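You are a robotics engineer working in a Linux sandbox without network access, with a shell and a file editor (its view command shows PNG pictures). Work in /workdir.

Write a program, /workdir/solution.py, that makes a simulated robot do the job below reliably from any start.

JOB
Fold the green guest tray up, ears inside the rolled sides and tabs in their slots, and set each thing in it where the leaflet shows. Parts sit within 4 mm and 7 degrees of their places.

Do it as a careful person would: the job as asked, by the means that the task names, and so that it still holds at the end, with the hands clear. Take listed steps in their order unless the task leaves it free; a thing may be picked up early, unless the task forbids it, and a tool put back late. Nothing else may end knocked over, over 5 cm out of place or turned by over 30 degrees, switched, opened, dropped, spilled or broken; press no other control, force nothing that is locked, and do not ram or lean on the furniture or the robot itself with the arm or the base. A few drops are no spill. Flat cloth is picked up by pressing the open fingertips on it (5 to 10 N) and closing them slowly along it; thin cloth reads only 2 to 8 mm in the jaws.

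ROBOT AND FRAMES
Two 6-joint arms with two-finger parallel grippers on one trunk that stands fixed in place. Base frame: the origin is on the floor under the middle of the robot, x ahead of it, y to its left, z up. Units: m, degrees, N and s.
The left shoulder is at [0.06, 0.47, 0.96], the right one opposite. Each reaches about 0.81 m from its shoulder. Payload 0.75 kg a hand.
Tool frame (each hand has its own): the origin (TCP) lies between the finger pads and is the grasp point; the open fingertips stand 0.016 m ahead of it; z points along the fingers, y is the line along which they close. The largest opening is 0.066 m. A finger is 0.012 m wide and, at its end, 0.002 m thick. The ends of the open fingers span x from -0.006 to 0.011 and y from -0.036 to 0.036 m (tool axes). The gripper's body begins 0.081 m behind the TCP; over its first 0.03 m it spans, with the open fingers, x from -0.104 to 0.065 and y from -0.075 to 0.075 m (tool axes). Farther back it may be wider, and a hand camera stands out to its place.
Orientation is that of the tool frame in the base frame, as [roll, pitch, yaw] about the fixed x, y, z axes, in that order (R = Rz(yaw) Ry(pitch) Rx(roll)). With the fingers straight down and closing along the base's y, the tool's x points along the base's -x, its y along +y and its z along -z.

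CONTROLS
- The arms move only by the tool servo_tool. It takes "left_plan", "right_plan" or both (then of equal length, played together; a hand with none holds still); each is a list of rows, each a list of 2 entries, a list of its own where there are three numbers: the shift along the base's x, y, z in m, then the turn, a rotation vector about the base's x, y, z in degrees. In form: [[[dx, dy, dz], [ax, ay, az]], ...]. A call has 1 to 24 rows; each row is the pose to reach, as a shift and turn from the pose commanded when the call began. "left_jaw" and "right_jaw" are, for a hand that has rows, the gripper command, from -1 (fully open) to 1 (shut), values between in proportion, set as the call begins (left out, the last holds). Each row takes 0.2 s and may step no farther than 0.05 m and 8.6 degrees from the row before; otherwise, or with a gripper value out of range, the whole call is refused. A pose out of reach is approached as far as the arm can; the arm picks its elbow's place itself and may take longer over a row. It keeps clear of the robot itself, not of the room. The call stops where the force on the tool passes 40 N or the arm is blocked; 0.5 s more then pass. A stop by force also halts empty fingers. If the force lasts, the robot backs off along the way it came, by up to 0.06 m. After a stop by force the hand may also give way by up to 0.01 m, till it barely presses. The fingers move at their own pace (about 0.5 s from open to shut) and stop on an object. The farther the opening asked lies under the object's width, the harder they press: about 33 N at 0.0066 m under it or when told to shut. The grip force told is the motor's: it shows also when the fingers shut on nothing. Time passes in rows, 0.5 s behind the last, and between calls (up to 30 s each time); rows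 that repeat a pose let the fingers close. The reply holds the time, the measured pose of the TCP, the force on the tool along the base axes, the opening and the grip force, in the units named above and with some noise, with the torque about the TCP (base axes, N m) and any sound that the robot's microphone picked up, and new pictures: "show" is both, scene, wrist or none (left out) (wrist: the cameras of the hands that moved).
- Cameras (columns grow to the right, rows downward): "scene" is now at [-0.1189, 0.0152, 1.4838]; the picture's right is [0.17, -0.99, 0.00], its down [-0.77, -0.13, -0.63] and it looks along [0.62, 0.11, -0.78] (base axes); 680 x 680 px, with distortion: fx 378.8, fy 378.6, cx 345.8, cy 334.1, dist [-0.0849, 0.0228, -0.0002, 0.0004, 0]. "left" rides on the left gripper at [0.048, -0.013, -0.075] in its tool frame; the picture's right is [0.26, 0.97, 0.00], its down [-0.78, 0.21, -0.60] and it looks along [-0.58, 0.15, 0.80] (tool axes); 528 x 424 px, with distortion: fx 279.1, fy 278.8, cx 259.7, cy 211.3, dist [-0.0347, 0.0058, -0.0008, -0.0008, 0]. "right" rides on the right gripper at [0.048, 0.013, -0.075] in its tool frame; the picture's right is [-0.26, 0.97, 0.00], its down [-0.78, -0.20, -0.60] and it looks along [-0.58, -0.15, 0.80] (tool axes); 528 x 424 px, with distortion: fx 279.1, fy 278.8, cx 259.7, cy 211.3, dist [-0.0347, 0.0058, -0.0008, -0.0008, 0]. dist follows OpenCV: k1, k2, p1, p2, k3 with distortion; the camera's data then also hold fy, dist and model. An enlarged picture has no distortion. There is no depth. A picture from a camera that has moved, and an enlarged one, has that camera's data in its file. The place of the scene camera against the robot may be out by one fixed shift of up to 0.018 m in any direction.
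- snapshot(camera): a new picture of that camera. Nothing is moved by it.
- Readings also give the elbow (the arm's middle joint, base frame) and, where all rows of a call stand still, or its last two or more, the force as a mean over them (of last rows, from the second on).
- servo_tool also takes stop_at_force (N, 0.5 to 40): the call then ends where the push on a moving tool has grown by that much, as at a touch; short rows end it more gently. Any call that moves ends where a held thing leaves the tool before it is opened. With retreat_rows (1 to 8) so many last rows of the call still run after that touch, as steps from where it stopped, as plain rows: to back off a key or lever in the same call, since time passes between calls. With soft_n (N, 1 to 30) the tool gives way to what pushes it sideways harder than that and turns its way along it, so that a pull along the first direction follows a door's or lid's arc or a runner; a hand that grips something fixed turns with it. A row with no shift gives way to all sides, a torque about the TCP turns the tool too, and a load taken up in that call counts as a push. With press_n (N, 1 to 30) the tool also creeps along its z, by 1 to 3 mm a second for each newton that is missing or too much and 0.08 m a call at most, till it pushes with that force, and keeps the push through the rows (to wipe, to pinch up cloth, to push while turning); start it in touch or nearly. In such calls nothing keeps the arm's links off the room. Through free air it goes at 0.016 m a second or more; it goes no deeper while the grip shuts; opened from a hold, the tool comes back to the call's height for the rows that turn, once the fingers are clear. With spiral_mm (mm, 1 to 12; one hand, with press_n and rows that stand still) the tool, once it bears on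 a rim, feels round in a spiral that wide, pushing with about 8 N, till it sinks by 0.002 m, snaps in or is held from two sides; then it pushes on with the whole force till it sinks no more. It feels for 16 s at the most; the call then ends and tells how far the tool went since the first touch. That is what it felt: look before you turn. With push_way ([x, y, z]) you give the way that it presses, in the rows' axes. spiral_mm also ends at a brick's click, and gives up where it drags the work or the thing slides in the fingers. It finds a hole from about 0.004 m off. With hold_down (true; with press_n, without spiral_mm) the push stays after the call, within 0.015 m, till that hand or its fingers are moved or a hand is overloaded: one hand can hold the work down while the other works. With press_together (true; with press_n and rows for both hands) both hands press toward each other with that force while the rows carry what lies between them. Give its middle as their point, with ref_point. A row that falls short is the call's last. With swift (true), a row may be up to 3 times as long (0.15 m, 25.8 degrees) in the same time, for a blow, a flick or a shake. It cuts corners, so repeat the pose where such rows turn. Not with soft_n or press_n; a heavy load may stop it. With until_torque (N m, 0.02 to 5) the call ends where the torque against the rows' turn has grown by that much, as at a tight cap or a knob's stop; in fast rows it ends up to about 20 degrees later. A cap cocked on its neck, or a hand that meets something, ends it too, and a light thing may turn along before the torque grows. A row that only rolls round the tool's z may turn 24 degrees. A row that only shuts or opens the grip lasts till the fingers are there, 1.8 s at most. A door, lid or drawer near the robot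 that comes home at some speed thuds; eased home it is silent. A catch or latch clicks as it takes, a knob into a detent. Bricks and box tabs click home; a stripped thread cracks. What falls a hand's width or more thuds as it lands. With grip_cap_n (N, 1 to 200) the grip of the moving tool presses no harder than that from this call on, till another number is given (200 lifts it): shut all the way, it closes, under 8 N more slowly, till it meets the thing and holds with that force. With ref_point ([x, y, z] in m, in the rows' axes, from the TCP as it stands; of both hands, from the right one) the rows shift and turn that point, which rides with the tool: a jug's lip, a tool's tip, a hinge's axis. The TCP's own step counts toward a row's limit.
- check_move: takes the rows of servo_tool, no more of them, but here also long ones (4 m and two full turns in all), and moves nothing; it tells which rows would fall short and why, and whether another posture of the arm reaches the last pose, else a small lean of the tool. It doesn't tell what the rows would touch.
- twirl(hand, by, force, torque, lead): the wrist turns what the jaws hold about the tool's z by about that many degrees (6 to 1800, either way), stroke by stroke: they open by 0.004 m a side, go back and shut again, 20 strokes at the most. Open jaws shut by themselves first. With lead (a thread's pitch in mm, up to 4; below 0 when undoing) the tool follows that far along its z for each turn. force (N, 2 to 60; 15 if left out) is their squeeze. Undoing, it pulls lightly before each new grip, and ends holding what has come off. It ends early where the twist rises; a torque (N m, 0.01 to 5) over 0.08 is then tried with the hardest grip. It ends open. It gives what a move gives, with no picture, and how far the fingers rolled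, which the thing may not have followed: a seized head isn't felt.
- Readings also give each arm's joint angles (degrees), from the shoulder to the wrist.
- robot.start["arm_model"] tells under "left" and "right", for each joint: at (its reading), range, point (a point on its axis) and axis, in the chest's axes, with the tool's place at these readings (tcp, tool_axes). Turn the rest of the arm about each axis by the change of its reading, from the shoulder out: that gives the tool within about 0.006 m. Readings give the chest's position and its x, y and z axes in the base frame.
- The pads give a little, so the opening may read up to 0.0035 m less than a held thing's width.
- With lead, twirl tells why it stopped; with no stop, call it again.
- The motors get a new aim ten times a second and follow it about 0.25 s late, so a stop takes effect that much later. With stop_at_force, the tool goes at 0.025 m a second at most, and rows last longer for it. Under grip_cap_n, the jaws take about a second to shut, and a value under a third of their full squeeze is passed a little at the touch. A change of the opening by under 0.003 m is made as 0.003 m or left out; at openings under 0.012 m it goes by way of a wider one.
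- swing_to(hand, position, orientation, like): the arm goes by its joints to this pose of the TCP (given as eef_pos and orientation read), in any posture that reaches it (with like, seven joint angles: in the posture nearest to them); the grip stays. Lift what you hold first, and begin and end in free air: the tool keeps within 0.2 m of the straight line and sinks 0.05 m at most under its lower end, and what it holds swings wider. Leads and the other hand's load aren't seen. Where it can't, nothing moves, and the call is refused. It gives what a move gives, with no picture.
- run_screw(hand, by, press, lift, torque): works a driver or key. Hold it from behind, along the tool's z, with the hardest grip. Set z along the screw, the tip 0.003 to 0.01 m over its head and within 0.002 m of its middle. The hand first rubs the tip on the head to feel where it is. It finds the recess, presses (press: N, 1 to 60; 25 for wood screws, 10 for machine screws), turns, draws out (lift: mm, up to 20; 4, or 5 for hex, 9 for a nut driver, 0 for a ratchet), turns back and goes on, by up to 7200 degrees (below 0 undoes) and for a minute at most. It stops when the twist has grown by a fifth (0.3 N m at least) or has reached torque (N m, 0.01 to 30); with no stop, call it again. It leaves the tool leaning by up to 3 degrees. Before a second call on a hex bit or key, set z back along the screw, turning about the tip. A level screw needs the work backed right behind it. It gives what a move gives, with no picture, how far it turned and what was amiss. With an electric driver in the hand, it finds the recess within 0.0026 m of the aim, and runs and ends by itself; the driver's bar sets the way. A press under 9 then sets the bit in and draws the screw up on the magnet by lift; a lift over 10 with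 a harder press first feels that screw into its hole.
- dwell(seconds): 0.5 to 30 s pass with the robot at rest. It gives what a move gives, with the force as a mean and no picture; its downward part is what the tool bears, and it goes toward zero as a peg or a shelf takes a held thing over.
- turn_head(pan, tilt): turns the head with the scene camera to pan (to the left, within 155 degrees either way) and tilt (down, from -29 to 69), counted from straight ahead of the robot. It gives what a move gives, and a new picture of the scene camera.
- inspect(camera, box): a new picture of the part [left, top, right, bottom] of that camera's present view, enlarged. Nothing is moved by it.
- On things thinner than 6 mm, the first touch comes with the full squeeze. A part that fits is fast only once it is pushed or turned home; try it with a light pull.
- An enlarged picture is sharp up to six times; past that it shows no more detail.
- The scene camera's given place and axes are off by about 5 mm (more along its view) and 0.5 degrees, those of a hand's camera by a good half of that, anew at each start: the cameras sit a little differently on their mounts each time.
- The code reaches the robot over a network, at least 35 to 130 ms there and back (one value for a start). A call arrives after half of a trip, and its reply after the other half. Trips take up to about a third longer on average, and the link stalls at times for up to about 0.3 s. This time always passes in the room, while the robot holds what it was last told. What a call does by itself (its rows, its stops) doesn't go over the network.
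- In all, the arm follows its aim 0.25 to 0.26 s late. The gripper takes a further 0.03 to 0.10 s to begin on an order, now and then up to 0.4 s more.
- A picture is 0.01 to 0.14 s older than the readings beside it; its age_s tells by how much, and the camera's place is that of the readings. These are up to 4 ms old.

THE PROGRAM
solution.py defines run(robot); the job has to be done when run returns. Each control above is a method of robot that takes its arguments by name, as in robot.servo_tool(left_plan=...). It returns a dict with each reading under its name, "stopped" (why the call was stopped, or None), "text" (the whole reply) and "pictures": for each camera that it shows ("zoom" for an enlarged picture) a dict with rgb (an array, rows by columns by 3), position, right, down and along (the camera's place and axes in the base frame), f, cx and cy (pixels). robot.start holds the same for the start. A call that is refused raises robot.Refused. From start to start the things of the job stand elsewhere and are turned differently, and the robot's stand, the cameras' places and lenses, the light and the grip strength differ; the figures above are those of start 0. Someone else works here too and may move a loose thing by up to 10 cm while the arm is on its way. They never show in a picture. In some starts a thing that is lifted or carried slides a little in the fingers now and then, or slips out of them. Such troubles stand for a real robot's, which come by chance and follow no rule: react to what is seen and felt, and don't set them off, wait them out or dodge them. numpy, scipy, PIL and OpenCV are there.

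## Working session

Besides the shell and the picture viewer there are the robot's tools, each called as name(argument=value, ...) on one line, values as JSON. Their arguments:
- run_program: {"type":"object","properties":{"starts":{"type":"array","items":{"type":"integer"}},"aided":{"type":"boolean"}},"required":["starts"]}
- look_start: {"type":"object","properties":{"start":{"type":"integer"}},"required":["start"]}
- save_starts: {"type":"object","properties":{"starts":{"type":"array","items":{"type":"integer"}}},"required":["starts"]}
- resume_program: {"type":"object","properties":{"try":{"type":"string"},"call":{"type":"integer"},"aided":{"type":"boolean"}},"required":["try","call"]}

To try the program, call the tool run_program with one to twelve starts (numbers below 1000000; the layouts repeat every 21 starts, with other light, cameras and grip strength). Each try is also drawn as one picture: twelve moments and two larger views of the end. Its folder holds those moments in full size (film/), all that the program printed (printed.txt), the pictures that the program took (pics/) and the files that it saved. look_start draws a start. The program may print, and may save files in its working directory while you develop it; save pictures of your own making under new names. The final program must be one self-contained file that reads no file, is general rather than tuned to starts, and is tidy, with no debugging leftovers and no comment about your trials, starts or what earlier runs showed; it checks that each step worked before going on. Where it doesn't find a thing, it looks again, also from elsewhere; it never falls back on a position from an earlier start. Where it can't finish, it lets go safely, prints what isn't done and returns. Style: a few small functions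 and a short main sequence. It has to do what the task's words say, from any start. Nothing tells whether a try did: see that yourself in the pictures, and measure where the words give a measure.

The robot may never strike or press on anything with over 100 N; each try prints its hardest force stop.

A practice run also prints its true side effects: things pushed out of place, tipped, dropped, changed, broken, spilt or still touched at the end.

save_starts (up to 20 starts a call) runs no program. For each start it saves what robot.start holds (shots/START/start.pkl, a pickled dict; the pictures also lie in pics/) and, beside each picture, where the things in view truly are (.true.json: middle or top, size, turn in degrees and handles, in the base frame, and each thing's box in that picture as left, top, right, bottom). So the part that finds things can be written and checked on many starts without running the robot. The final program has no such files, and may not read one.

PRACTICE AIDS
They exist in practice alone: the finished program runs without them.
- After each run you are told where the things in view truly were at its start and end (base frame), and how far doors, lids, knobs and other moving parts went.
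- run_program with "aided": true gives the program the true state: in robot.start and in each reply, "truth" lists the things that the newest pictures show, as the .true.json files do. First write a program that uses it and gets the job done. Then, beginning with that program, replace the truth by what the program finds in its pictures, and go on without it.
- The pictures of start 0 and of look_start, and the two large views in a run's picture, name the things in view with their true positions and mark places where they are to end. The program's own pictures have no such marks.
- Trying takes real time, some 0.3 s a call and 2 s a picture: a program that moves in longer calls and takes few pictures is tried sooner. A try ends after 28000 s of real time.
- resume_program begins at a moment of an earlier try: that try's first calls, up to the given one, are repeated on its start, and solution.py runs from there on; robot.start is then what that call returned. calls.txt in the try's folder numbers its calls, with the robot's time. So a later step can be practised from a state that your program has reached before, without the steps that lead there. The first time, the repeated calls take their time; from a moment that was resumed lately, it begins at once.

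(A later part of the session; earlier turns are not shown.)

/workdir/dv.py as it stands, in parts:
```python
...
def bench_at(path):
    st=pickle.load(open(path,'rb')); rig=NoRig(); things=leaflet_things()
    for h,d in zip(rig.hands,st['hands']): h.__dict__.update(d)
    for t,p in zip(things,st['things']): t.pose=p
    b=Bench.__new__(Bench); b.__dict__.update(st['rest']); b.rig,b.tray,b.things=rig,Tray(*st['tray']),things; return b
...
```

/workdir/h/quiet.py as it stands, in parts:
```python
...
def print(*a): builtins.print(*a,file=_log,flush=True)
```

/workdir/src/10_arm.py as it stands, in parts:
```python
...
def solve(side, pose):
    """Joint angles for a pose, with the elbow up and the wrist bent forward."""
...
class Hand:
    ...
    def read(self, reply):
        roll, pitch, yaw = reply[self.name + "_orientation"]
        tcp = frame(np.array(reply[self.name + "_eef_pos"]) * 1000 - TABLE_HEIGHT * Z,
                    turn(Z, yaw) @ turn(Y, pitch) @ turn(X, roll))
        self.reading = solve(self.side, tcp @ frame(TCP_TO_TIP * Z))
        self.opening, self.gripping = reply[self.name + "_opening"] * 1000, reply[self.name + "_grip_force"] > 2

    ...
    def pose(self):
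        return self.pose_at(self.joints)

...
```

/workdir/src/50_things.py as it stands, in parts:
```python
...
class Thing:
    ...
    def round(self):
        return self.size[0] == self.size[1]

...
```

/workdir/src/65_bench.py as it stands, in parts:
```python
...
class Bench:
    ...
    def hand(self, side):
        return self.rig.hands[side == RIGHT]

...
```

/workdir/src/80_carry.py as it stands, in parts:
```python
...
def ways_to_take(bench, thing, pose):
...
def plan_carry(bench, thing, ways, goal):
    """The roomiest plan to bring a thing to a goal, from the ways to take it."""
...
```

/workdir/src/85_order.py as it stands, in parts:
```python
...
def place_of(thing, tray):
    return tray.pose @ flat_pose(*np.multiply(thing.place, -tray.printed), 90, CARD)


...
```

```bash
cd /workdir && cat src/85_order.py; cat h/harness.py h/watch.py h/quiet.py
```

```text
# ---------------------------------------------------------------- making room

def gap_to_blank(pose, points):
    return min(Box((-x, -y, -99), (x, y, 99), pose).distance(points) for x, y in ((98.2, 155.2), (56.4, 196)))


def route(bench, place):
    """The poses that the tray has yet to go through: flat, it first has to hang its front wall over the table's edge."""
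    yaw = yaw_of(bench.tray.pose)
    overhanging = flat_pose(bench.edge - OVERHANG + (HALF_WIDTH + WALL) * cos(yaw), place[1, 3], yaw)
    return [bench.tray.pose] + [overhanging] * int(bench.tray.angles["wall", FRONT] < STANDING) + [place]


def hindrance(bench, thing, pose, place):
    """How far a thing at a pose reaches into the room needed to bring the tray to a place and fold it there."""
    foot, poses = apply(pose, thing.foot()), route(bench, place)
    lacking = [3 - gap_to_blank(blend(start, end, part), foot) for start, end in zip(poses, poses[1:]) for part in np.linspace(0, 1, 7)]
    lacking.append((58 if thing.bottle else 14) - gap_to_blank(place, foot))
    lacking.append(-Box((0, -170, -99), (170, 170, 99), place).distance(foot) * thing.bottle)
    return max(0, *lacking)


def folding_place(bench):
    """Where both hands reach the tray and little is in the way."""
    def cost(place):
        depths = {thing: hindrance(bench, thing, thing.pose, place) for thing in bench.things}
        return abs(place[1, 3]) / 4 + sum(30 + depth * (not thing.bottle) for thing, depth in depths.items() if depth)

    x = np.clip(385, bench.edge + 66, bench.edge + 112)
    ys = [y for y in range(-95, 96, 5) if y + 238 <= bench.board and np.hypot(*SHOULDER[:2] - [x, -abs(y)]) <= 640]
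    return min((flat_pose(x, y, 0) for y in ys or [bench.board - 238]), key=cost)


def free_spots(bench, thing, near):
    """Poses on the table, those near a point first, at which a thing would stand clear of everything."""
    grid = product(np.arange(40, 350, 10) + bench.edge, np.arange(bench.right_end, bench.board, 10))
    obstacles = bench.obstacles(thing) + bench.panels(1)
    for x, y in sorted(grid, key=lambda spot: np.linalg.norm(spot - near[:2])):
        pose = flat_pose(x, y, 90)
        if min(box.distance(apply(pose, thing.foot()) + 10 * Z) for box in obstacles) > 14:
            yield pose


def plan_aside(bench, thing, near, suits):
    """A plan to carry a thing to a free spot that suits, or its nearest neighbour away if it cannot be taken."""
    ways = list(ways_to_take(bench, thing, thing.pose))
    if not ways:
        crowded = thing.pose
        thing = min((other for other in bench.things if other is not thing), key=lambda other: apart(other.pose, crowded)[0])
        ways, suits = list(ways_to_take(bench, thing, thing.pose)), lambda spot: apart(spot, crowded)[0] > 150
    spots = islice(filter(suits, free_spots(bench, thing, near)), 40 * bool(ways))
    plans = (plan_carry(bench, thing, ways, spot) for spot in spots)
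    enough = min(max((way.room for way in ways), default=0), 5)
    return roomiest(plans, lambda plan: plan.room, enough)[0] or Carry(-np.inf, thing)


# ---------------------------------------------------------------- the job

MOST_STEPS, MOST_SETBACKS = 70, 20


def next_fold(tray):
    """The step of the folding that is due, with its arguments."""
    angles = tray.angles
    if angles["wall", FRONT] > STANDING and angles["wall", BACK] <= CREASED:
        return crease_back_wall,
    for face, least in ((FRONT, STANDING), (BACK, UPRIGHT), (FRONT, UPRIGHT)):
        if angles["wall", face] < least and max(angles["ear", face, LEFT], angles["ear", face, RIGHT]) < 20:
            return fold_wall, face
    sides = [side for side in (LEFT, RIGHT) if not tray.locked(side)]
    for side, face in product(sides, (FRONT, BACK)):
        if angles["ear", face, side] < 70:
            return fold_ear, face, side
    for side in sides:
        if angles["outer", side] < 22:
            return crease_end, side
    return roll_end, sides[0]


def fold_further(bench):
    """Do one more thing toward a folded tray."""
    flat, goal = bench.tray.angles["wall", FRONT] < STANDING, route(bench, bench.place)[1]
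    x, y, _ = np.abs(goal - bench.tray.pose)[:3, 3]
    hindering = [thing for thing in bench.things if hindrance(bench, thing, thing.pose, bench.place) > 4]
    if hindering:
        thing = max(hindering, key=lambda thing: thing.pose[0, 3])
        carry(bench, plan_aside(bench, thing, thing.pose[:3, 3], lambda spot: not hindrance(bench, thing, spot, bench.place)))
    elif flat and (x > 4 or y > 12):
        slide(bench, goal)
    elif not flat and not in_place(bench.tray.pose, goal, 12, 5):
        shift(bench, goal)
    else:
        step, *arguments = next_fold(bench.tray)
        step(bench, *arguments)


def place_of(thing, tray):
    return tray.pose @ flat_pose(*np.multiply(thing.place, -tray.printed), 90, CARD)


def misplaced(bench):
    places = {thing: place_of(thing, bench.tray) for thing in bench.things}
    return [thing for thing, place in places.items() if not in_place(thing.turned_like(thing.pose, place), place, thing.leeway, 4)]


def set_in(bench, thing):
    """Bring a thing to its place in the tray, or first to a spot from where there is more room to do so."""
    def plan_from(pose):
        return plan_carry(bench, thing, ways_to_take(bench, thing, pose), goal)

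    goal = place_of(thing, bench.tray)
    plan = plan_from(thing.pose)
    if plan.room < 1:
        detour = plan_aside(bench, thing, (thing.pose[:3, 3] + goal[:3, 3]) / 2, lambda spot: plan_from(spot).room > 3)
        plan = detour if detour.room > min(plan.room, 0) else plan
    carry(bench, plan)


def fill_further(bench):
    """Do one more thing toward a full tray. A thing that has been in its place, or adjusted, is given more leeway."""
    wrong = misplaced(bench)
    for thing in bench.things:
        if thing not in wrong or thing is wrong[0] and bench.tray.holds(thing.pose[:3, 3]):
            thing.leeway = min(thing.leeway + 0.4, 3.0)
    set_in(bench, wrong[0])


def survey(rig):
    """Calibrate on the flat blank and take stock of the workplace."""
    rig.park_both()
    tray = Tray(np.eye(4))
    if not any(roughly_place(rig.turn_head(pan, HEAD_TILT), tray) for pan in (0, 30, -30)):
        raise Setback("the blank is not in view")
    rig.turn_head(0, HEAD_TILT)
    scene = rig.zoom(tray.pose[:3, 3], 480)
    if not calibrate(rig, tray, scene, {hand: photograph_blank(rig, tray, hand) for hand in rig.hands}):
        raise Setback("the pictures of the blank do not agree")
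    middle = tray.pose[:3, 3]
    wide = rig.zoom(middle + 30 * X, 860)
    edge = table_edge(wide, middle)
    bench = Bench(rig, tray, leaflet_things(), edge, board_edge(wide, middle, edge), leaflet_pose(wide, tray), middle[1] - 300)
    rig.back = edge + 230
    find_things(bench)
    bench.right_end = min(thing.pose[1, 3] for thing in bench.things) - 8
    bench.place = folding_place(bench)
    return bench


def advance(bench):
    """Take stock and do the next thing that is due; True if nothing is left to do."""
    look(bench)
    if not bench.tray.finished:
        fold_further(bench)
    elif misplaced(bench):
        fill_further(bench)
    else:
        return True
    return False


def persist(rig, step, attempts):
    """Repeat a step till it gives a result, letting go after each setback."""
    setbacks = 0
    for _ in range(attempts):
        try:
            result = step()
            if result:
                return result
        except Setback as setback:
            print("Setback:", setback)
            rig.release()
            setbacks += 1
            if setbacks > MOST_SETBACKS:
                break
    raise GiveUp("the tries are used up")


def run(robot):
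    rig, bench = Rig(robot), None
    try:
        bench = persist(rig, lambda: survey(rig), 3)
        persist(rig, lambda: advance(bench), MOST_STEPS)
        print("The tray is folded and filled.")
    except (GiveUp, Setback, robot.Refused) as reason:
        folded = bench and bench.tray.finished
        left = "placing " + ", ".join(thing.name for thing in misplaced(bench)) if folded else "folding and filling the tray"
        print(f"Not done: {left} ({reason}).")
        rig.release()
        rig.park_both()


import pickle, time, os, traceback
np.set_printoptions(precision=1, suppress=True, linewidth=170)
def mm(p): return np.array(p)*1000-TABLE_HEIGHT*Z
class Spy:
    """counts calls, keeps the newest truth and sounds"""
    def __init__(s,robot): s.r=robot; s.start=robot.start; s.n=0; s.T={}; s.fresh={}; s.note(robot.start); s.Refused=robot.Refused; s.clock=0
    def note(s,r):
        s.clock=r.get('clock',0) or getattr(s,'clock',0)
        if 'left_ft_force' in r: s.last=r
        if r.get('truth'):
            s.fresh={t['name'].replace('green guest ',''):t for t in r['truth']}; s.T.update(s.fresh)
    def __getattr__(s,name):
        def f(**k):
            r=getattr(s.r,name)(**k); s.n+=1; s.note(r)
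            if r.get('stopped'): say('STOP',r['stopped'][:60])
            for l in r.get('text','').split('\n'):
                if name in('servo_tool','dwell') and not l.startswith(('left','right','clock','chest','head pan','stop','truth','picture')) and l.strip(): say('SOUND',l[:80],[k for k in r if k in l])
            return r
        return f
D=type('D',(),{})(); D.E=None; D.flip=None; D.data=[]; D.tag='start'; D.spy=None
def say(*a): print('%d|%.0f'%(D.spy.n,D.spy.clock),*a)
def true_name(key):
    f=-1 if D.flip else 1
    fa=lambda v:'front' if v*f<0 else 'back'; si=lambda v:'left' if v*f>0 else 'right'
    if key[0]=='wall': return 'tray %s wall'%fa(key[1])
    if key[0]=='ear': return 'tray %s %s ear'%(si(key[2]),fa(key[1]))
    return 'tray %s %s'%(si(key[1]),{'outer':'outer wall','top':'wall top','inner':'inner wall'}[key[0]])
def true_tray(like):
    t=D.spy.T['tray']; c=mm(t['centre']); yaw=yaw_of(like)+wrap(t['yaw']+90-yaw_of(like),180); P=flat_pose(c[0],c[1],yaw)
    if D.E is None: D.E=like@inverse(P)
    D.flip=abs(wrap(t['yaw']+90-yaw))>90
    return Tray(D.E@P,{k:0. if k=='base' else D.spy.T[true_name(k)]['now'] for k in PANELS})
def true_thing(th):
    t=D.spy.T[th.name]; c=mm(t['centre']); return D.E@flat_pose(c[0],c[1],t['yaw'],c[2]-th.size[2]/2)
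def pxy(P): return '(%.1f %.1f %.1f)'%(P[0,3],P[1,3],yaw_of(P))
def angs(t): return ' '.join('%.0f'%v for k,v in t.angles.items() if k!='base')
def record(kind,view,bench,extra=None):
    if 'tray' not in D.spy.T: return
    t=true_tray(bench.tray.pose)
    D.data.append(dict(kind=kind,tag=D.tag,rgb=view.rgb.astype(np.uint8),clicked=bench.tray.clicked,believed={th.name:th.pose for th in bench.things},focal=view.focal,centre=view.centre,pose=view.pose.copy(),stated=view.stated,
        tray=(t.pose,t.angles),belief=(bench.tray.pose.copy(),dict(bench.tray.angles)),flip=D.flip,things={th.name:true_thing(th) for th in bench.things if th.name in D.spy.T},
        tilts={th.name:D.spy.T[th.name].get('tilt') for th in bench.things if th.name in D.spy.T},
        room=(bench.edge,bench.board,bench.leaflet,bench.right_end),extra=extra,n=D.spy.n))
def dump(): pickle.dump(D.data,open('data.pkl','wb'))
def checkpoint(bench):
    rig=bench.rig
    st=dict(hands=[h.__dict__ for h in rig.hands],scene_error=rig.scene_error,scene_picture=rig.scene_picture,tray=(bench.tray.pose,bench.tray.angles,bench.tray.clicked,bench.tray.printed),things=[t.pose for t in bench.things],
        rest={k:v for k,v in bench.__dict__.items() if k not in('rig','tray','things','missed')},E=D.E,n=D.spy.n,T=D.spy.T)
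    pickle.dump(st,open('ck%d.pkl'%D.spy.n,'wb'))
def restore(spy,path):
    if not isinstance(path,str):
        key=lambda T:np.array([v for n in sorted(spy.T) if n in T for v in list(T[n].get('centre',[0,0,0]))]) if all(n in T for n in spy.T) else 9e9
        path=min(('/workdir/runs/%s.pkl'%p for p in path),key=lambda p:np.abs(key(pickle.load(open(p,'rb'))['T'])-key(spy.T)).sum()); print(path)
    st=pickle.load(open(path,'rb')); rig=Rig.__new__(Rig); rig.robot=spy; rig.clicks=0; rig.hands=[Hand.__new__(Hand) for _ in 'lr']
    for h,d in zip(rig.hands,st['hands']): h.__dict__.update(d)
    rig.scene_error,rig.scene_picture=st['scene_error'],st['scene_picture']; things=leaflet_things()
    for t,p in zip(things,st['things']): t.pose=p
    b=Bench.__new__(Bench); b.__dict__.update(st['rest']); b.rig,b.tray,b.things=rig,Tray(*st['tray']),things; rig.back=b.edge+230; D.E=st['E']; spy.n=st['n']; spy.T={**st['T'],**spy.T}
    return b
def traced(f):
    def g(bench,*a):
        D.tag=f.__name__+''.join(' '+(x.thing.name if isinstance(x,Carry) else str(x)) for x in a if isinstance(x,(int,list,Carry))); checkpoint(bench); say('>',D.tag,'%s r%.0f %s'%(pxy(a[0].goal),a[0].room,a[0].hand.name[0]) if f.__name__=='carry' and a[0].hand else ''); return f(bench,*a)
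    return g
for _n in 'slide shift fold_wall crease_back_wall fold_ear crease_end roll_end carry'.split(): globals()[_n]=traced(globals()[_n])
_make=Bench.make
def make(self,move):
    if move.room<2: say('  room %.0f'%move.room,move.side)
    return _make(self,move)
Bench.make=make
_settle=Rig.settle; D.settles=[]
def settle(self,hand,step):
    e0=apart(hand.pose,step.pose); n=D.spy.n; _settle(self,hand,step); D.settles.append((*e0,*apart(hand.pose,step.pose),D.spy.n-n,hand.joints[4],hand.joints[2],D.spy.n))
Rig.settle=settle
def dump(): pickle.dump(D.data,open('data.pkl','wb')); pickle.dump(D.settles,open('settles.pkl','wb'))
_look,_check_tray,_check_thing,_survey,_run,_zoom,_hand_view,_spot,_measure,_fit_pose,_advance=look,check_tray,check_thing,survey,run,Rig.zoom,Rig.hand_view,spot,measure_tray,fit_pose,advance
D.views=[]; D.scores={}; D.bench=None
def zoom(self,*a): v=_zoom(self,*a); D.views.append(v); return v
def hand_view(self,*a): v=_hand_view(self,*a); D.views.append(copy(v)); return v
def spot(b,v,th,*a):
    r=_spot(b,v,th,*a); D.scores[th.name]=max(D.scores.get(th.name,0),r[0]); return r
def measure_tray(v,t,k): p=v.pose.copy(); r=_measure(v,t,k); v.pose=p; D.shares.append(r); return r
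def fit_pose(*a): D.share=_fit_pose(*a); return D.share
Rig.zoom,Rig.hand_view=zoom,hand_view
def look(b):
    D.views=[]; D.scores={}; D.shares=[]; D.bench=b; t0=time.process_time()
    try: _look(b)
    finally:
        for k,v in enumerate(D.views): record('scene' if k==0 else 'tile',v,b)
    o='  look %s sh %s sc %s %s p%d %.0fs'%(pxy(b.tray.pose),np.round(D.shares,2).tolist(),' '.join('%.2f'%s for s in D.scores.values()),angs(b.tray),b.tray.printed,time.process_time()-t0)
    if 'tray' in D.spy.T:
        t=true_tray(b.tray.pose); da=max(abs(t.angles[k]-b.tray.angles[k]) for k in PANELS)
        o+=' err %s'%pxy(inverse(t.pose)@b.tray.pose)+(' TRUE '+angs(t) if da>6 else '')
        for th in b.things:
            if th.name not in D.spy.T: continue
            P=true_thing(th); tilt=D.spy.T[th.name]['tilt']
            if apart(P,th.pose)[0]>4 or tilt>2: o+=' [%s off %s tilt %s]'%(th.name,(th.pose-P)[:3,3],tilt)
    say(o)
    for th in b.things:
        if b.tray.finished and th.name in D.tag and b.tray.holds(th.pose[:3,3]):
            G=place_of(th,b.tray); o='    %s seen %s'%(th.name,pxy(inverse(G)@th.turned_like(th.pose,G)))
            if th.name in D.spy.T: G=place_of(th,replace(t,printed=b.tray.printed)); o+=' true %s'%pxy(inverse(G)@th.turned_like(true_thing(th),G))
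            say(o)
def check_tray(b,hand):
    D.views=[]; b0=copy(b); D.share=-1
    try: c=_check_tray(b,hand)
    except Setback: say('  tray check failed %.2f'%D.share); raise
    finally: record('hover',D.views[0],b0,hand.name)
    e=inverse(true_tray(b.tray.pose).pose)@b.tray.pose if 'tray' in D.spy.T else np.eye(4)
    if D.share<0.65 or apart(e,np.eye(4))[0]>3.5 or D.tag.startswith('carry'): say('  tray check %.2f'%D.share,'corr',pxy(inverse(b0.tray.pose)@b.tray.pose),'err',pxy(e))
    return c
def check_thing(b,hand,th):
    D.views=[]; D.scores={}; p=th.pose
    try: c=_check_thing(b,hand,th)
    except Setback: say('  thing check failed',D.scores); raise
    finally: record('thing',D.views[0],b,(hand.name,th.name,p))
    say('  thing check %.2f'%D.scores[th.name],hand.name,'corr',(th.pose-p)[:2,3],'err',(th.pose-true_thing(th))[:2,3] if th.name in D.spy.T else '')
    return c
def survey(rig):
    if RESUME:
        b=restore(D.spy,RESUME); rig.__dict__.update(b.rig.__dict__); b.rig=rig; return b
    b=_survey(rig); say('edge %.0f board %.0f right %.0f place'%(b.edge,b.board,b.right_end),pxy(b.place),'leaflet',pxy(b.leaflet)); return b
class Enough(BaseException): pass
D.count={}
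def advance(b):
    D.count[D.tag]=D.count.get(D.tag,0)+1
    if D.tag.startswith(UNTIL) or D.count[D.tag]>7: look(b); raise Enough
    return _advance(b)
def run(robot):
    D.spy=Spy(robot)
    try: _run(D.spy)
    except Enough: pass
    except Exception: print(traceback.format_exc()[-1500:])
    finally:
        dump(); say('end')
        if D.bench: checkpoint(D.bench)
RESUME=None
UNTIL='zzz'
import builtins
_log=open('log.txt','w')
def print(*a): builtins.print(*a,file=_log,flush=True)
```

```bash
cd /workdir && ls runs/069_start31 runs/069_start31/pics | head -90; cat dv.py; cat off.py; ls runs/069_start40 | head -100; tail -30 runs/069_start40/log.txt
```

```text
runs/069_start31:
calls.txt
data.pkl
film
film.png
log.txt
pics
printed.txt
settles.pkl
solution.py

runs/069_start31/pics:
000_left.json
000_left.png
000_right.json
000_right.png
000_scene.json
000_scene.png
004_scene.json
004_scene.png
005_scene.json
005_scene.png
006_zoom.json
006_zoom.png
014_left.json
014_left.png
016_left.json
016_left.png
018_left.json
018_left.png
023_left.json
023_left.png
026_left.json
026_left.png
028_left.json
028_left.png
034_left.json
034_left.png
037_left.json
037_left.png
046_right.json
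046_right.png
049_right.json
049_right.png
051_right.json
051_right.png
058_right.json
058_right.png
061_right.json
061_right.png
063_right.json
063_right.png
067_right.json
067_right.png
069_right.json
069_right.png
075_scene.json
075_scene.png
076_scene.json
076_scene.png
077_zoom.json
077_zoom.png
084_left.json
084_left.png
086_left.json
086_left.png
089_left.json
089_left.png
092_left.json
092_left.png
095_left.json
095_left.png
097_left.json
097_left.png
103_left.json
103_left.png
105_left.json
105_left.png
114_right.json
114_right.png
116_right.json
116_right.png
118_right.json
118_right.png
123_right.json
123_right.png
125_right.json
125_right.png
127_right.json
127_right.png
exec(open('/workdir/off.py').read())
def load(run):
    return [d for f in sorted(glob.glob(f'/workdir/runs/{run}*/data.pkl')) for d in [dict(x,run=f.split('/')[-2]) for x in pickle.load(open(f,'rb'))]]
def view_of(d):
    v=View.__new__(View); v.rgb=d['rgb'].astype(np.float32); v.focal,v.centre,v.pose,v.stated=d['focal'],d['centre'],d['pose'].copy(),d['stated']; return v
def wire(v,tray,im=None,col=(255,0,255)):
    im=np.clip(v.rgb,0,255).astype(np.uint8).copy() if im is None else im
    for p in tray.polygons(): cv2.polylines(im,[np.round(v.project(p)*16).astype(np.int32)],True,col,1,cv2.LINE_AA,4)
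    return im
def label(im,t): cv2.putText(im,t,(4,16),0,0.55,(255,255,0),2); return im
def bench_at(path):
    st=pickle.load(open(path,'rb')); rig=NoRig(); things=leaflet_things()
    for h,d in zip(rig.hands,st['hands']): h.__dict__.update(d)
    for t,p in zip(things,st['things']): t.pose=p
    b=Bench.__new__(Bench); b.__dict__.update(st['rest']); b.rig,b.tray,b.things=rig,Tray(*st['tray']),things; return b
def why(side,steps,obs,touch):
    w=[]
    for i,step in enumerate(steps):
        j=solve(side,step.pose); w.append((602-np.linalg.norm(shoulder_to_wrist(side,step.pose)),'reach',i))
        w+=[(v,'lo%d'%k,i) for k,v in enumerate(j-JOINT_LOW)]+[(v,'hi%d'%k,i) for k,v in enumerate(JOINT_HIGH-j)]
        P=hand_points(step); w+=[(b.distance(P),'hand' if isinstance(b,OtherHand) else 'box%d'%k,i) for k,b in enumerate(obs)]+[(b.distance(P[:len(BODY)]),'pan%d'%k,i) for k,b in enumerate(touch)]
    return '%d:%s@%d'%min(w)
def explain(b,f,*a):
    def approach(hand,options):
        options=list(options); o=b.rig.other(hand); obs=b.obstacles()+([OtherHand(o.st)] if getattr(o,'st',None) else []); touch=b.panels(PADDING)+[b.table()]
        print(' '.join('%d/'%k+why(hand.side,moved(st,b.tray.pose),obs,touch) for k,st in enumerate(options)))
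        st,room=roomiest(options,lambda st:margin(hand.side,moved(st,b.tray.pose),obs,touch),2); hand.st=st[-1].moved(b.tray.pose); return st
    b.approach=approach; f(b,*a)
import glob,pickle,sys,time
exec(''.join(open(f).read() for f in sorted(glob.glob('/workdir/src/*.py'))))
np.set_printoptions(precision=2, suppress=True, linewidth=170)
def sets():
    for f in sorted(glob.glob('/workdir/runs/04[34]*/out.pkl'),key=lambda f:int(f.split('start')[1].split('/')[0])):
        yield int(f.split('start')[1].split('/')[0]),pickle.load(open(f,'rb'))
def truths(*rs):
    T={}
    for r in rs:
        for t in r.get('truth') or []: T[t['name'].replace('green guest ','')]=t
    return T
def mm(p): return np.array(p)*1000-TABLE_HEIGHT*Z
def mont(ims,c,name='m',k=1):
    ims=[cv2.resize(np.clip(i,0,255).astype(np.uint8),None,fx=k,fy=k,interpolation=cv2.INTER_AREA) for i in ims]
    h,w=max(i.shape[0] for i in ims),max(i.shape[1] for i in ims); o=np.zeros((h*((len(ims)+c-1)//c),w*c,3),np.uint8)
    for n,i in enumerate(ims): o[n//c*h:n//c*h+i.shape[0],n%c*w:n%c*w+i.shape[1]]=i
    cv2.imwrite(f'/workdir/pics/{name}.png',o[:,:,::-1])
def dots(im,P,col,r=0):
    for u,v in np.round(P).astype(int):
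        if 0<=u<im.shape[1] and 0<=v<im.shape[0]: im[max(v-r,0):v+r+1,max(u-r,0):u+r+1]=col
class FakeRobot:
    def __init__(s,d): s.start=d['start']
def calib(d,idx=(0,1,2,3,5,6,7,8)):
    rig=Rig(FakeRobot(d)); tray=Tray(np.eye(4))
    roughly_place(View(d['scene']['pictures']['scene']),tray); rough=tray.pose.copy()
    scene=View(d['zooms'][0]['pictures']['zoom']); shots={}
    for k,h in enumerate(rig.hands):
        shots[h]=[(View(r['pictures'][n]),q) for n,q,r in [d['hand'][10*k+i] for i in idx]]
        for v,q in shots[h]: v.pose=h.camera(q,v.stated)
    shares=calibrate(rig,tray,scene,shots)
    return rig,tray,scene,shots,shares,rough
cal=pickle.load(open('/workdir/cal.pkl','rb'))
def true_error(s,T):
    c=mm(T['tray']['centre']); return flat_pose(c[0],c[1],wrap(T['tray']['yaw']+90,180))@inverse(cal[s][2])
def crop(v,P,size=80,n=150,im=None):
    u=v.project(P); w=v.focal[0]*size/((P-v.eye)@v.pose[:3,2])
    return cv2.resize(cv2.getRectSubPix(v.rgb if im is None else im,(int(w),int(w)),tuple(map(float,u))),(n,n),interpolation=cv2.INTER_CUBIC)
def solid(t,shrink=1.5):
    l,w,h=np.array(t['size'])*1000; c=mm(t['centre']); P=flat_pose(c[0],c[1],t['yaw'])
    if l==w:
        h=50 if h>50 else h; a=np.arange(0,360,15); return apply(P,np.vstack([np.c_[cos(a)*(l/2-shrink),sin(a)*(l/2-shrink),z+0*a] for z in (shrink,h-shrink)]))
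    return apply(P,np.array(list(product((-l/2+shrink,l/2-shrink),(-w/2+shrink,w/2-shrink),(shrink,h-shrink)))))
def hullmask(v,P):
    m=np.zeros(v.rgb.shape[:2],np.uint8); cv2.fillConvexPoly(m,cv2.convexHull(v.project(P).astype(np.float32)).astype(int),1); return m>0
import json
def layout(s):
    T={}
    for f in glob.glob(f'/workdir/shots/{s}/pics/*.true.json'):
        for t in json.load(open(f))['things']: T[t['name'].replace('green guest ','')]=t
    for f in glob.glob(f'/workdir/runs/04[2-4]*_start{s}/out.pkl'):
        d=pickle.load(open(f,'rb'))
        if 'zooms' in d: T={**truths(d['start'],d['scene'],*d['zooms'],*[h[2] for h in d['hand']]),**T}
    return T
class NoRig(Rig):
    def __init__(s): super().__init__(FakeRobot({'start':pickle.load(open('/workdir/shots/0/start.pkl','rb'))}))
    def travel(s,*a): pass
    def follow(s,*a): pass
def true_bench(s,LAY=pickle.load(open('/workdir/layouts.pkl','rb'))):
    T=LAY[s]; things=leaflet_things(); c=mm(T['tray']['centre'])
    for th in things: p=mm(T[th.name]['centre']); th.pose=flat_pose(p[0],p[1],T[th.name]['yaw'])
    if 'small trim ring' in T: edge,board=mm(T['small trim ring']['centre'])[:2]-[72,44]
    else: edge={2:350,3:350,5:300,8:300,16:300}[s]; board=np.ceil((max(t.pose[1,3] for t in things)+10)/50)*50+25
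    l=T.get('guest tray leaflet'); L=flat_pose(*mm(l['centre'])[:2],l['yaw']+90)@frame([-57,0,0]) if l else flat_pose(edge+275,c[1]+10,0)
    for f in glob.glob(f'/workdir/runs/06[5-9]_start{s}/ck*.pkl')[:1]:
        st=pickle.load(open(f,'rb')); L=inverse(st['E'])@st['rest']['leaflet']
    b=Bench(NoRig(),Tray(flat_pose(c[0],c[1],wrap(T["tray"]["yaw"]+90,180))),things,edge,board,L,min(t.pose[1,3] for t in things)-8); b.check_tray=lambda h:None
    return b
def why(side,steps,boxes):
    w=[]
    for i,step in enumerate(steps):
        j=solve(side,step.pose); w.append((602-np.linalg.norm(shoulder_to_wrist(side,step.pose)),'reach',i))
        w+=[(v,'lo%d'%k,i) for k,v in enumerate(j-JOINT_LOW)]+[(v,'hi%d'%k,i) for k,v in enumerate(JOINT_HIGH-j)]
        P=hand_points(step); w+=[(b.distance(P),'box%d'%k,i) for k,b in enumerate(boxes)]
    m=min(w); return '%d:%s@%d'%m
calls.txt
ck118.pkl
ck146.pkl
ck171.pkl
ck192.pkl
ck219.pkl
ck246.pkl
ck276.pkl
ck304.pkl
ck321.pkl
ck341.pkl
ck358.pkl
ck392.pkl
ck428.pkl
ck442.pkl
ck473.pkl
ck498.pkl
ck520.pkl
ck532.pkl
ck564.pkl
ck578.pkl
ck610.pkl
ck62.pkl
ck664.pkl
ck75.pkl
ck99.pkl
data.pkl
film
film.png
log.txt
pics
printed.txt
settles.pkl
solution.py
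480|1232   thing check 0.79 right corr [-1.   0.5] err [-3.4  0.4]
486|1246   tray check 0.70 corr (-0.8 0.3 0.0) err (-2.1 0.8 0.7)
498|1266   look (391.2 -84.2 -0.5) sh [0.77] sc 0.50 0.54 0.61 0.71 0.81 90 90 90 90 90 90 90 89 92 90 89 92 p-1 10s err (-1.2 0.6 0.8)
498|1266     lip balm tin seen (1.7 2.2 0.0) true (2.4 2.1 0.0)
498|1266 > carry lip balm tin (416.7 -139.4 89.5) r6 r
502|1285   thing check 0.93 right corr [-0.5  0.5] err [-1.   0.7]
520|1314   look (391.0 -84.3 -0.5) sh [0.78] sc 0.50 0.54 0.61 0.70 0.82 90 90 90 90 90 90 90 89 92 90 89 92 p-1 8s err (-1.3 0.5 0.7)
520|1314     lip balm tin seen (1.8 -0.0 -0.0) true (2.4 1.1 0.0)
520|1314 > carry hand lotion (419.0 -84.6 89.5) r8 l
526|1335   thing check failed {'hand lotion': np.float32(0.40119177)}
Setback: the hand lotion is not where it was
532|1344   look (391.1 -84.2 -0.5) sh [0.77] sc 0.50 0.54 0.61 0.72 0.82 90 90 90 90 90 90 90 89 92 90 89 92 p-1 7s err (-1.2 0.6 0.8)
532|1344 > carry hand lotion (419.1 -84.4 89.5) r8 l
538|1364   thing check 0.39 left corr [0. 0.] err [-2.5  0.9]
548|1381   tray check 0.65 corr (-0.8 -0.8 -0.2) err (-2.0 -0.2 0.6)
564|1405   look (391.3 -84.2 -0.5) sh [0.73] sc 0.49 0.66 0.62 0.70 0.82 90 90 90 90 90 90 90 89 92 90 89 92 p-1 7s err (-1.0 0.6 0.8)
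564|1405     hand lotion seen (-1.4 0.6 -0.0) true (-0.5 1.0 -0.0)
564|1405 > carry mouthwash (419.8 -29.4 89.5) r8 r
571|1429   thing check failed {'mouthwash': 0}
Setback: the mouthwash is not where it was
578|1442   look (391.2 -84.3 -0.5) sh [0.75] sc 0.49 0.65 0.61 0.71 0.82 90 90 90 90 90 90 90 89 92 90 89 92 p-1 7s err (-1.1 0.5 0.8)
578|1442 > carry mouthwash (419.7 -29.5 89.5) r8 r
585|1466   thing check 0.00 right corr [0. 0.] err [0.4 2.2]
596|1495   tray check 0.72 corr (-0.5 0.3 1.7) err (-1.6 0.8 2.5)
610|1518   look (391.4 -84.2 -0.6) sh [0.71] sc 0.64 0.64 0.63 0.71 0.82 90 90 90 90 90 90 90 89 92 90 89 92 p-1 8s err (-0.9 0.6 0.7)
610|1518     mouthwash seen (1.4 3.0 -0.0) true (2.4 3.0 0.0)
610|1518 > carry mouthwash (419.9 -29.4 89.4) r8 r
616|1538   thing check 0.67 right corr [-0.7 -0.6] err [-2.4 -0.7]
Not done: placing cotton pad box, guest soap (not to be found: mouthwash).
664|1606 end
```

View /workdir/runs/069_start31/pics/006_zoom.png

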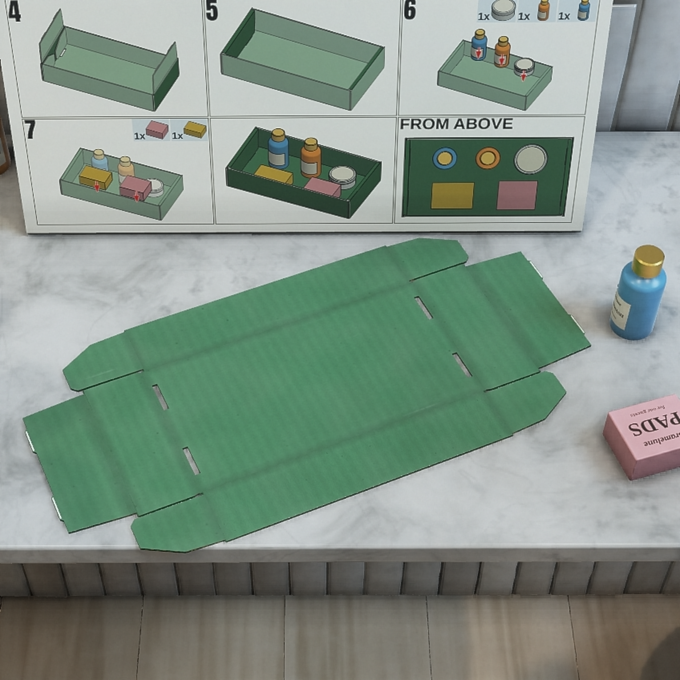

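View /workdir/runs/069_start40/film.png

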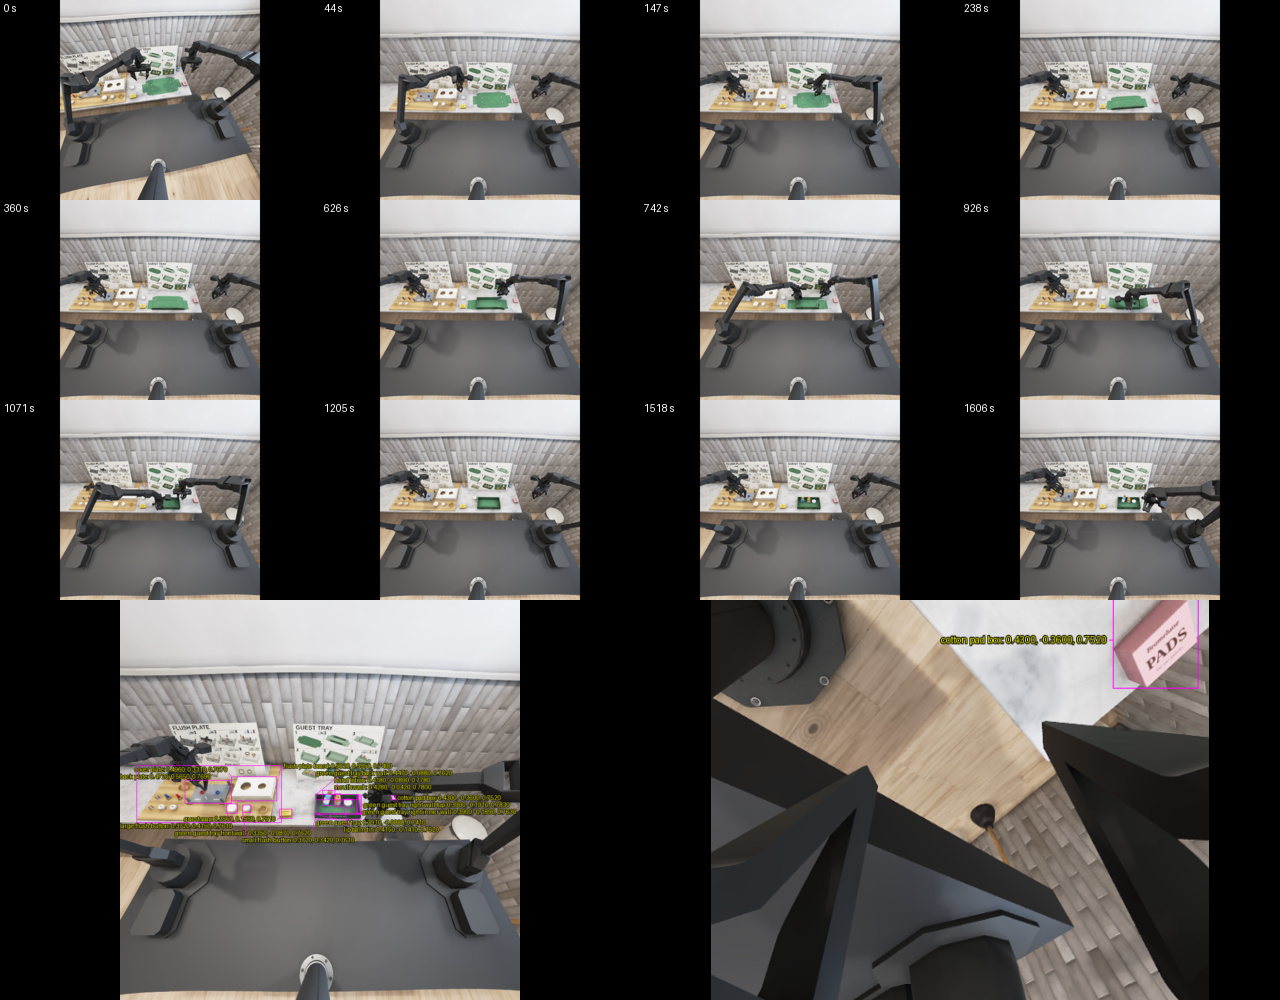

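```bash
cd /workdir && tail -62 runs/069_start40/calls.txt | cut -c1-220; ls runs/069_start40/pics | tail -50 | grep png
```

```text
603 1506.0 s servo_tool
604 1508.8 s servo_tool
605 1514.2 s servo_tool
606 1516.6 s servo_tool
607 1517.7 s turn_head
608 1517.8 s inspect
609 1520.6 s inspect
610 1520.7 s inspect
611 1532.0 s servo_tool
612 1533.8 s servo_tool
613 1536.3 s servo_tool
614 1537.3 s servo_tool
615 1538.3 s servo_tool
616 1538.4 s snapshot
617 1540.9 s servo_tool
618 1541.9 s servo_tool
619 1542.9 s servo_tool
620 1543.9 s servo_tool
621 1546.6 s servo_tool
622 1547.6 s servo_tool
623 1548.6 s servo_tool
624 1549.6 s servo_tool
625 1552.1 s servo_tool
626 1556.1 s servo_tool
627 1556.9 s servo_tool
628 1557.7 s servo_tool
629 1558.5 s servo_tool
630 1559.3 s servo_tool
631 1560.1 s servo_tool
632 1560.9 s servo_tool
633 1561.7 s servo_tool
634 1562.5 s servo_tool
635 1563.2 s servo_tool
636 1564.5 s servo_tool
637 1565.6 s servo_tool
638 1566.3 s servo_tool
639 1567.4 s turn_head
640 1567.5 s inspect
641 1570.0 s inspect
642 1570.1 s inspect
643 1578.5 s inspect
644 1578.5 s inspect
645 1582.7 s servo_tool
646 1582.8 s snapshot
647 1585.3 s servo_tool
648 1585.4 s snapshot
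649 1587.3 s servo_tool
650 1587.4 s snapshot
651 1589.6 s servo_tool
652 1589.7 s snapshot
653 1594.6 s servo_tool
654 1596.3 s servo_tool
655 1596.3 s snapshot
656 1597.6 s servo_tool
657 1597.6 s snapshot
658 1598.8 s servo_tool
659 1598.9 s snapshot
660 1600.0 s servo_tool
661 1600.1 s snapshot
662 1603.1 s servo_tool
663 1604.5 s servo_tool
664 1605.9 s servo_tool
621_scene.png
622_zoom.png
623_zoom.png
624_zoom.png
631_right.png
642_right.png
653_scene.png
654_zoom.png
655_zoom.png
656_zoom.png
662_right.png
685_scene.png
686_zoom.png
687_zoom.png
688_zoom.png
689_zoom.png
690_zoom.png
692_left.png
694_left.png
696_left.png
698_left.png
701_right.png
703_right.png
705_right.png
707_right.png
```

```bash
cd /workdir && python3 -c "
import cv2,numpy as np
ims=[cv2.imread('runs/069_start40/pics/%s.png'%n) for n in ('654_zoom','686_zoom','662_right','631_right')]
ims=[cv2.resize(i,(680,int(680*i.shape[0]/i.shape[1]))) for i in ims]
cv2.imwrite('pics/m.png',np.vstack([np.hstack(ims[:2]),np.hstack(ims[2:])]))"
```

```text
(no output)
```

View /workdir/pics/m.png

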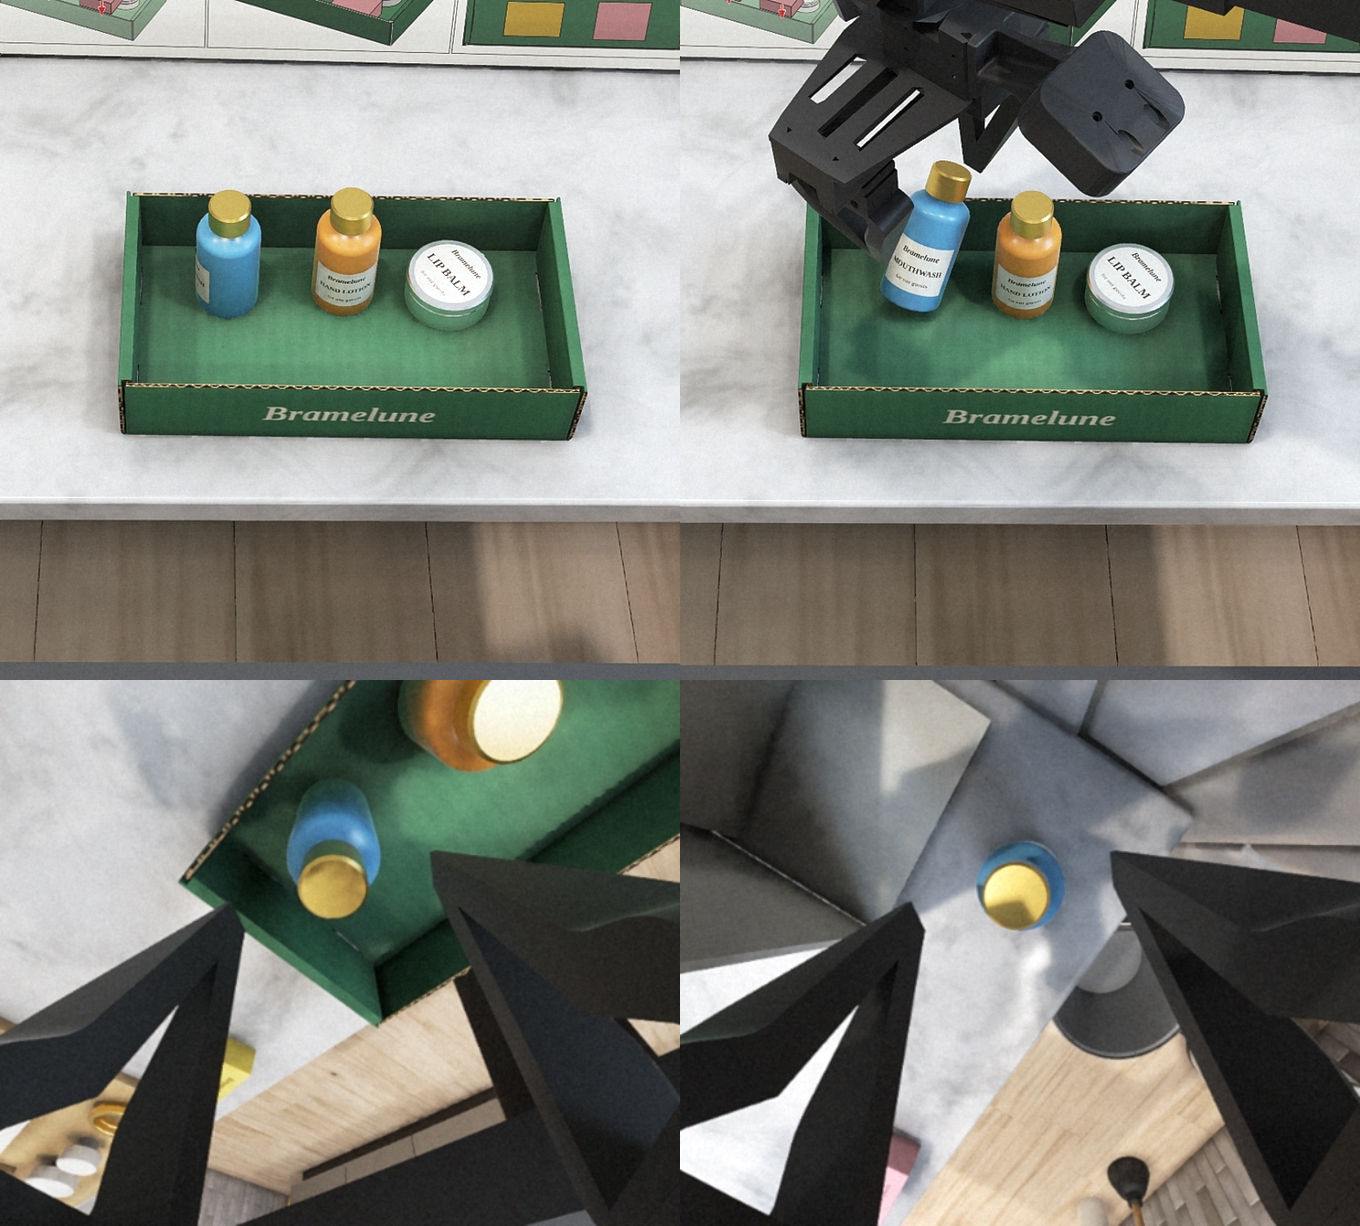

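```bash
cd /workdir && cat > t60.py <<'E'
exec(open('dv.py').read())
b=bench_at('runs/069_start40/ck610.pkl')
th=b.things[2]; goal=place_of(th,b.tray)
p=plan_carry(b,th,ways_to_take(b,th,th.pose),goal)
for s in p.takes+p.sets: print(s.pose[:3,3],solve(p.hand.side,s.pose),s.jaws)
print([ (np.round(h.joints)) for h in bench_at('runs/069_start40/ck664.pkl').rig.hands])
E
python3 t60.py; cat runs/069_start40/printed.txt | tail -20
```

```text
[414.29 -26.54 134.6 ] [ 51.38  61.21  32.04   0.    86.75 -98.62] 55
[414.29 -26.54  76.6 ] [ 51.38  63.73  38.4    0.    77.86 -98.62] 55
[414.29 -26.54  44.6 ] [ 51.38  66.05  40.18   0.    73.77 -98.62] 55
[414.29 -26.54  44.6 ] [ 51.38  66.05  40.18   0.    73.77 -98.62] 25
[414.29 -26.54  44.6 ] [ 51.38  66.05  40.18   0.    73.77 -98.62] 25
[414.29 -26.54  64.6 ] [ 51.38  64.54  39.2    0.    76.27 -98.62] 25
[414.29 -26.54 134.6 ] [ 51.38  61.21  32.04   0.    86.75 -98.62] 25
[421.99 -31.58 134.6 ] [50.46 61.55 31.4  -0.   87.05 96.01] 25
[421.99 -31.58  92.6 ] [50.46 63.09 36.54 -0.   80.38 96.01] 25
[421.99 -31.58  50.6 ] [50.46 65.84 39.4  -0.   74.75 96.01] 25
[421.99 -31.58  44.6 ] [50.46 66.32 39.66 -0.   74.02 96.01] 25
[421.99 -31.58  44.6 ] [50.46 66.32 39.66 -0.   74.02 96.01] 39
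[421.99 -31.58  44.6 ] [50.46 66.32 39.66 -0.   74.02 96.01] 39
[421.99 -31.58  79.6 ] [50.46 63.83 37.64 -0.   78.54 96.01] 39
[421.99 -31.58 134.6 ] [50.46 61.55 31.4  -0.   87.05 96.01] 39
[array([  1.,   2., 110.,  -1.,  68.,  31.]), array([  59.,   17.,  107.,  -15.,   63., -175.])]
```

save_starts(starts=[31])

```text
shots/31: start.pkl, pics/000_scene.true.json, pics/000_right.true.json, pics/000_left.true.json
```

```bash
cd /workdir && cat runs/069_start31/pics/014_left.json; cat runs/069_start31/pics/006_zoom.json; python3 -c "
import cv2,numpy as np,glob
fs=[f for f in sorted(glob.glob('runs/069_start31/pics/0[1-6]*.png'))]
ims=[cv2.resize(cv2.imread(f),None,fx=.65,fy=.65,interpolation=cv2.INTER_AREA) for f in fs]
cv2.imwrite('pics/m.png',np.vstack([np.hstack(ims[k:k+4]) for k in range(0,16,4)]))"
```

```text
{"position": [0.3495, -0.032, 0.9511], "right": [-0.8352, 0.5433, -0.0858], "down": [0.4046, 0.7126, 0.573], "along": [0.3724, 0.4439, -0.815], "f": 279.1, "cx": 259.7, "cy": 211.3, "fy": 278.8, "dist": [-0.0347, 0.0058, -0.0008, -0.0008, 0], "model": "radial", "age_s": 0.116}{"position": [-0.1186, 0.0001, 1.4826], "right": [0.0017, -1.0, 0.0], "down": [-0.7874, -0.0013, -0.6164], "along": [0.6164, 0.001, -0.7874], "f": 1376.7, "cx": 307.4, "cy": 416.5, "age_s": 0.127}
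```

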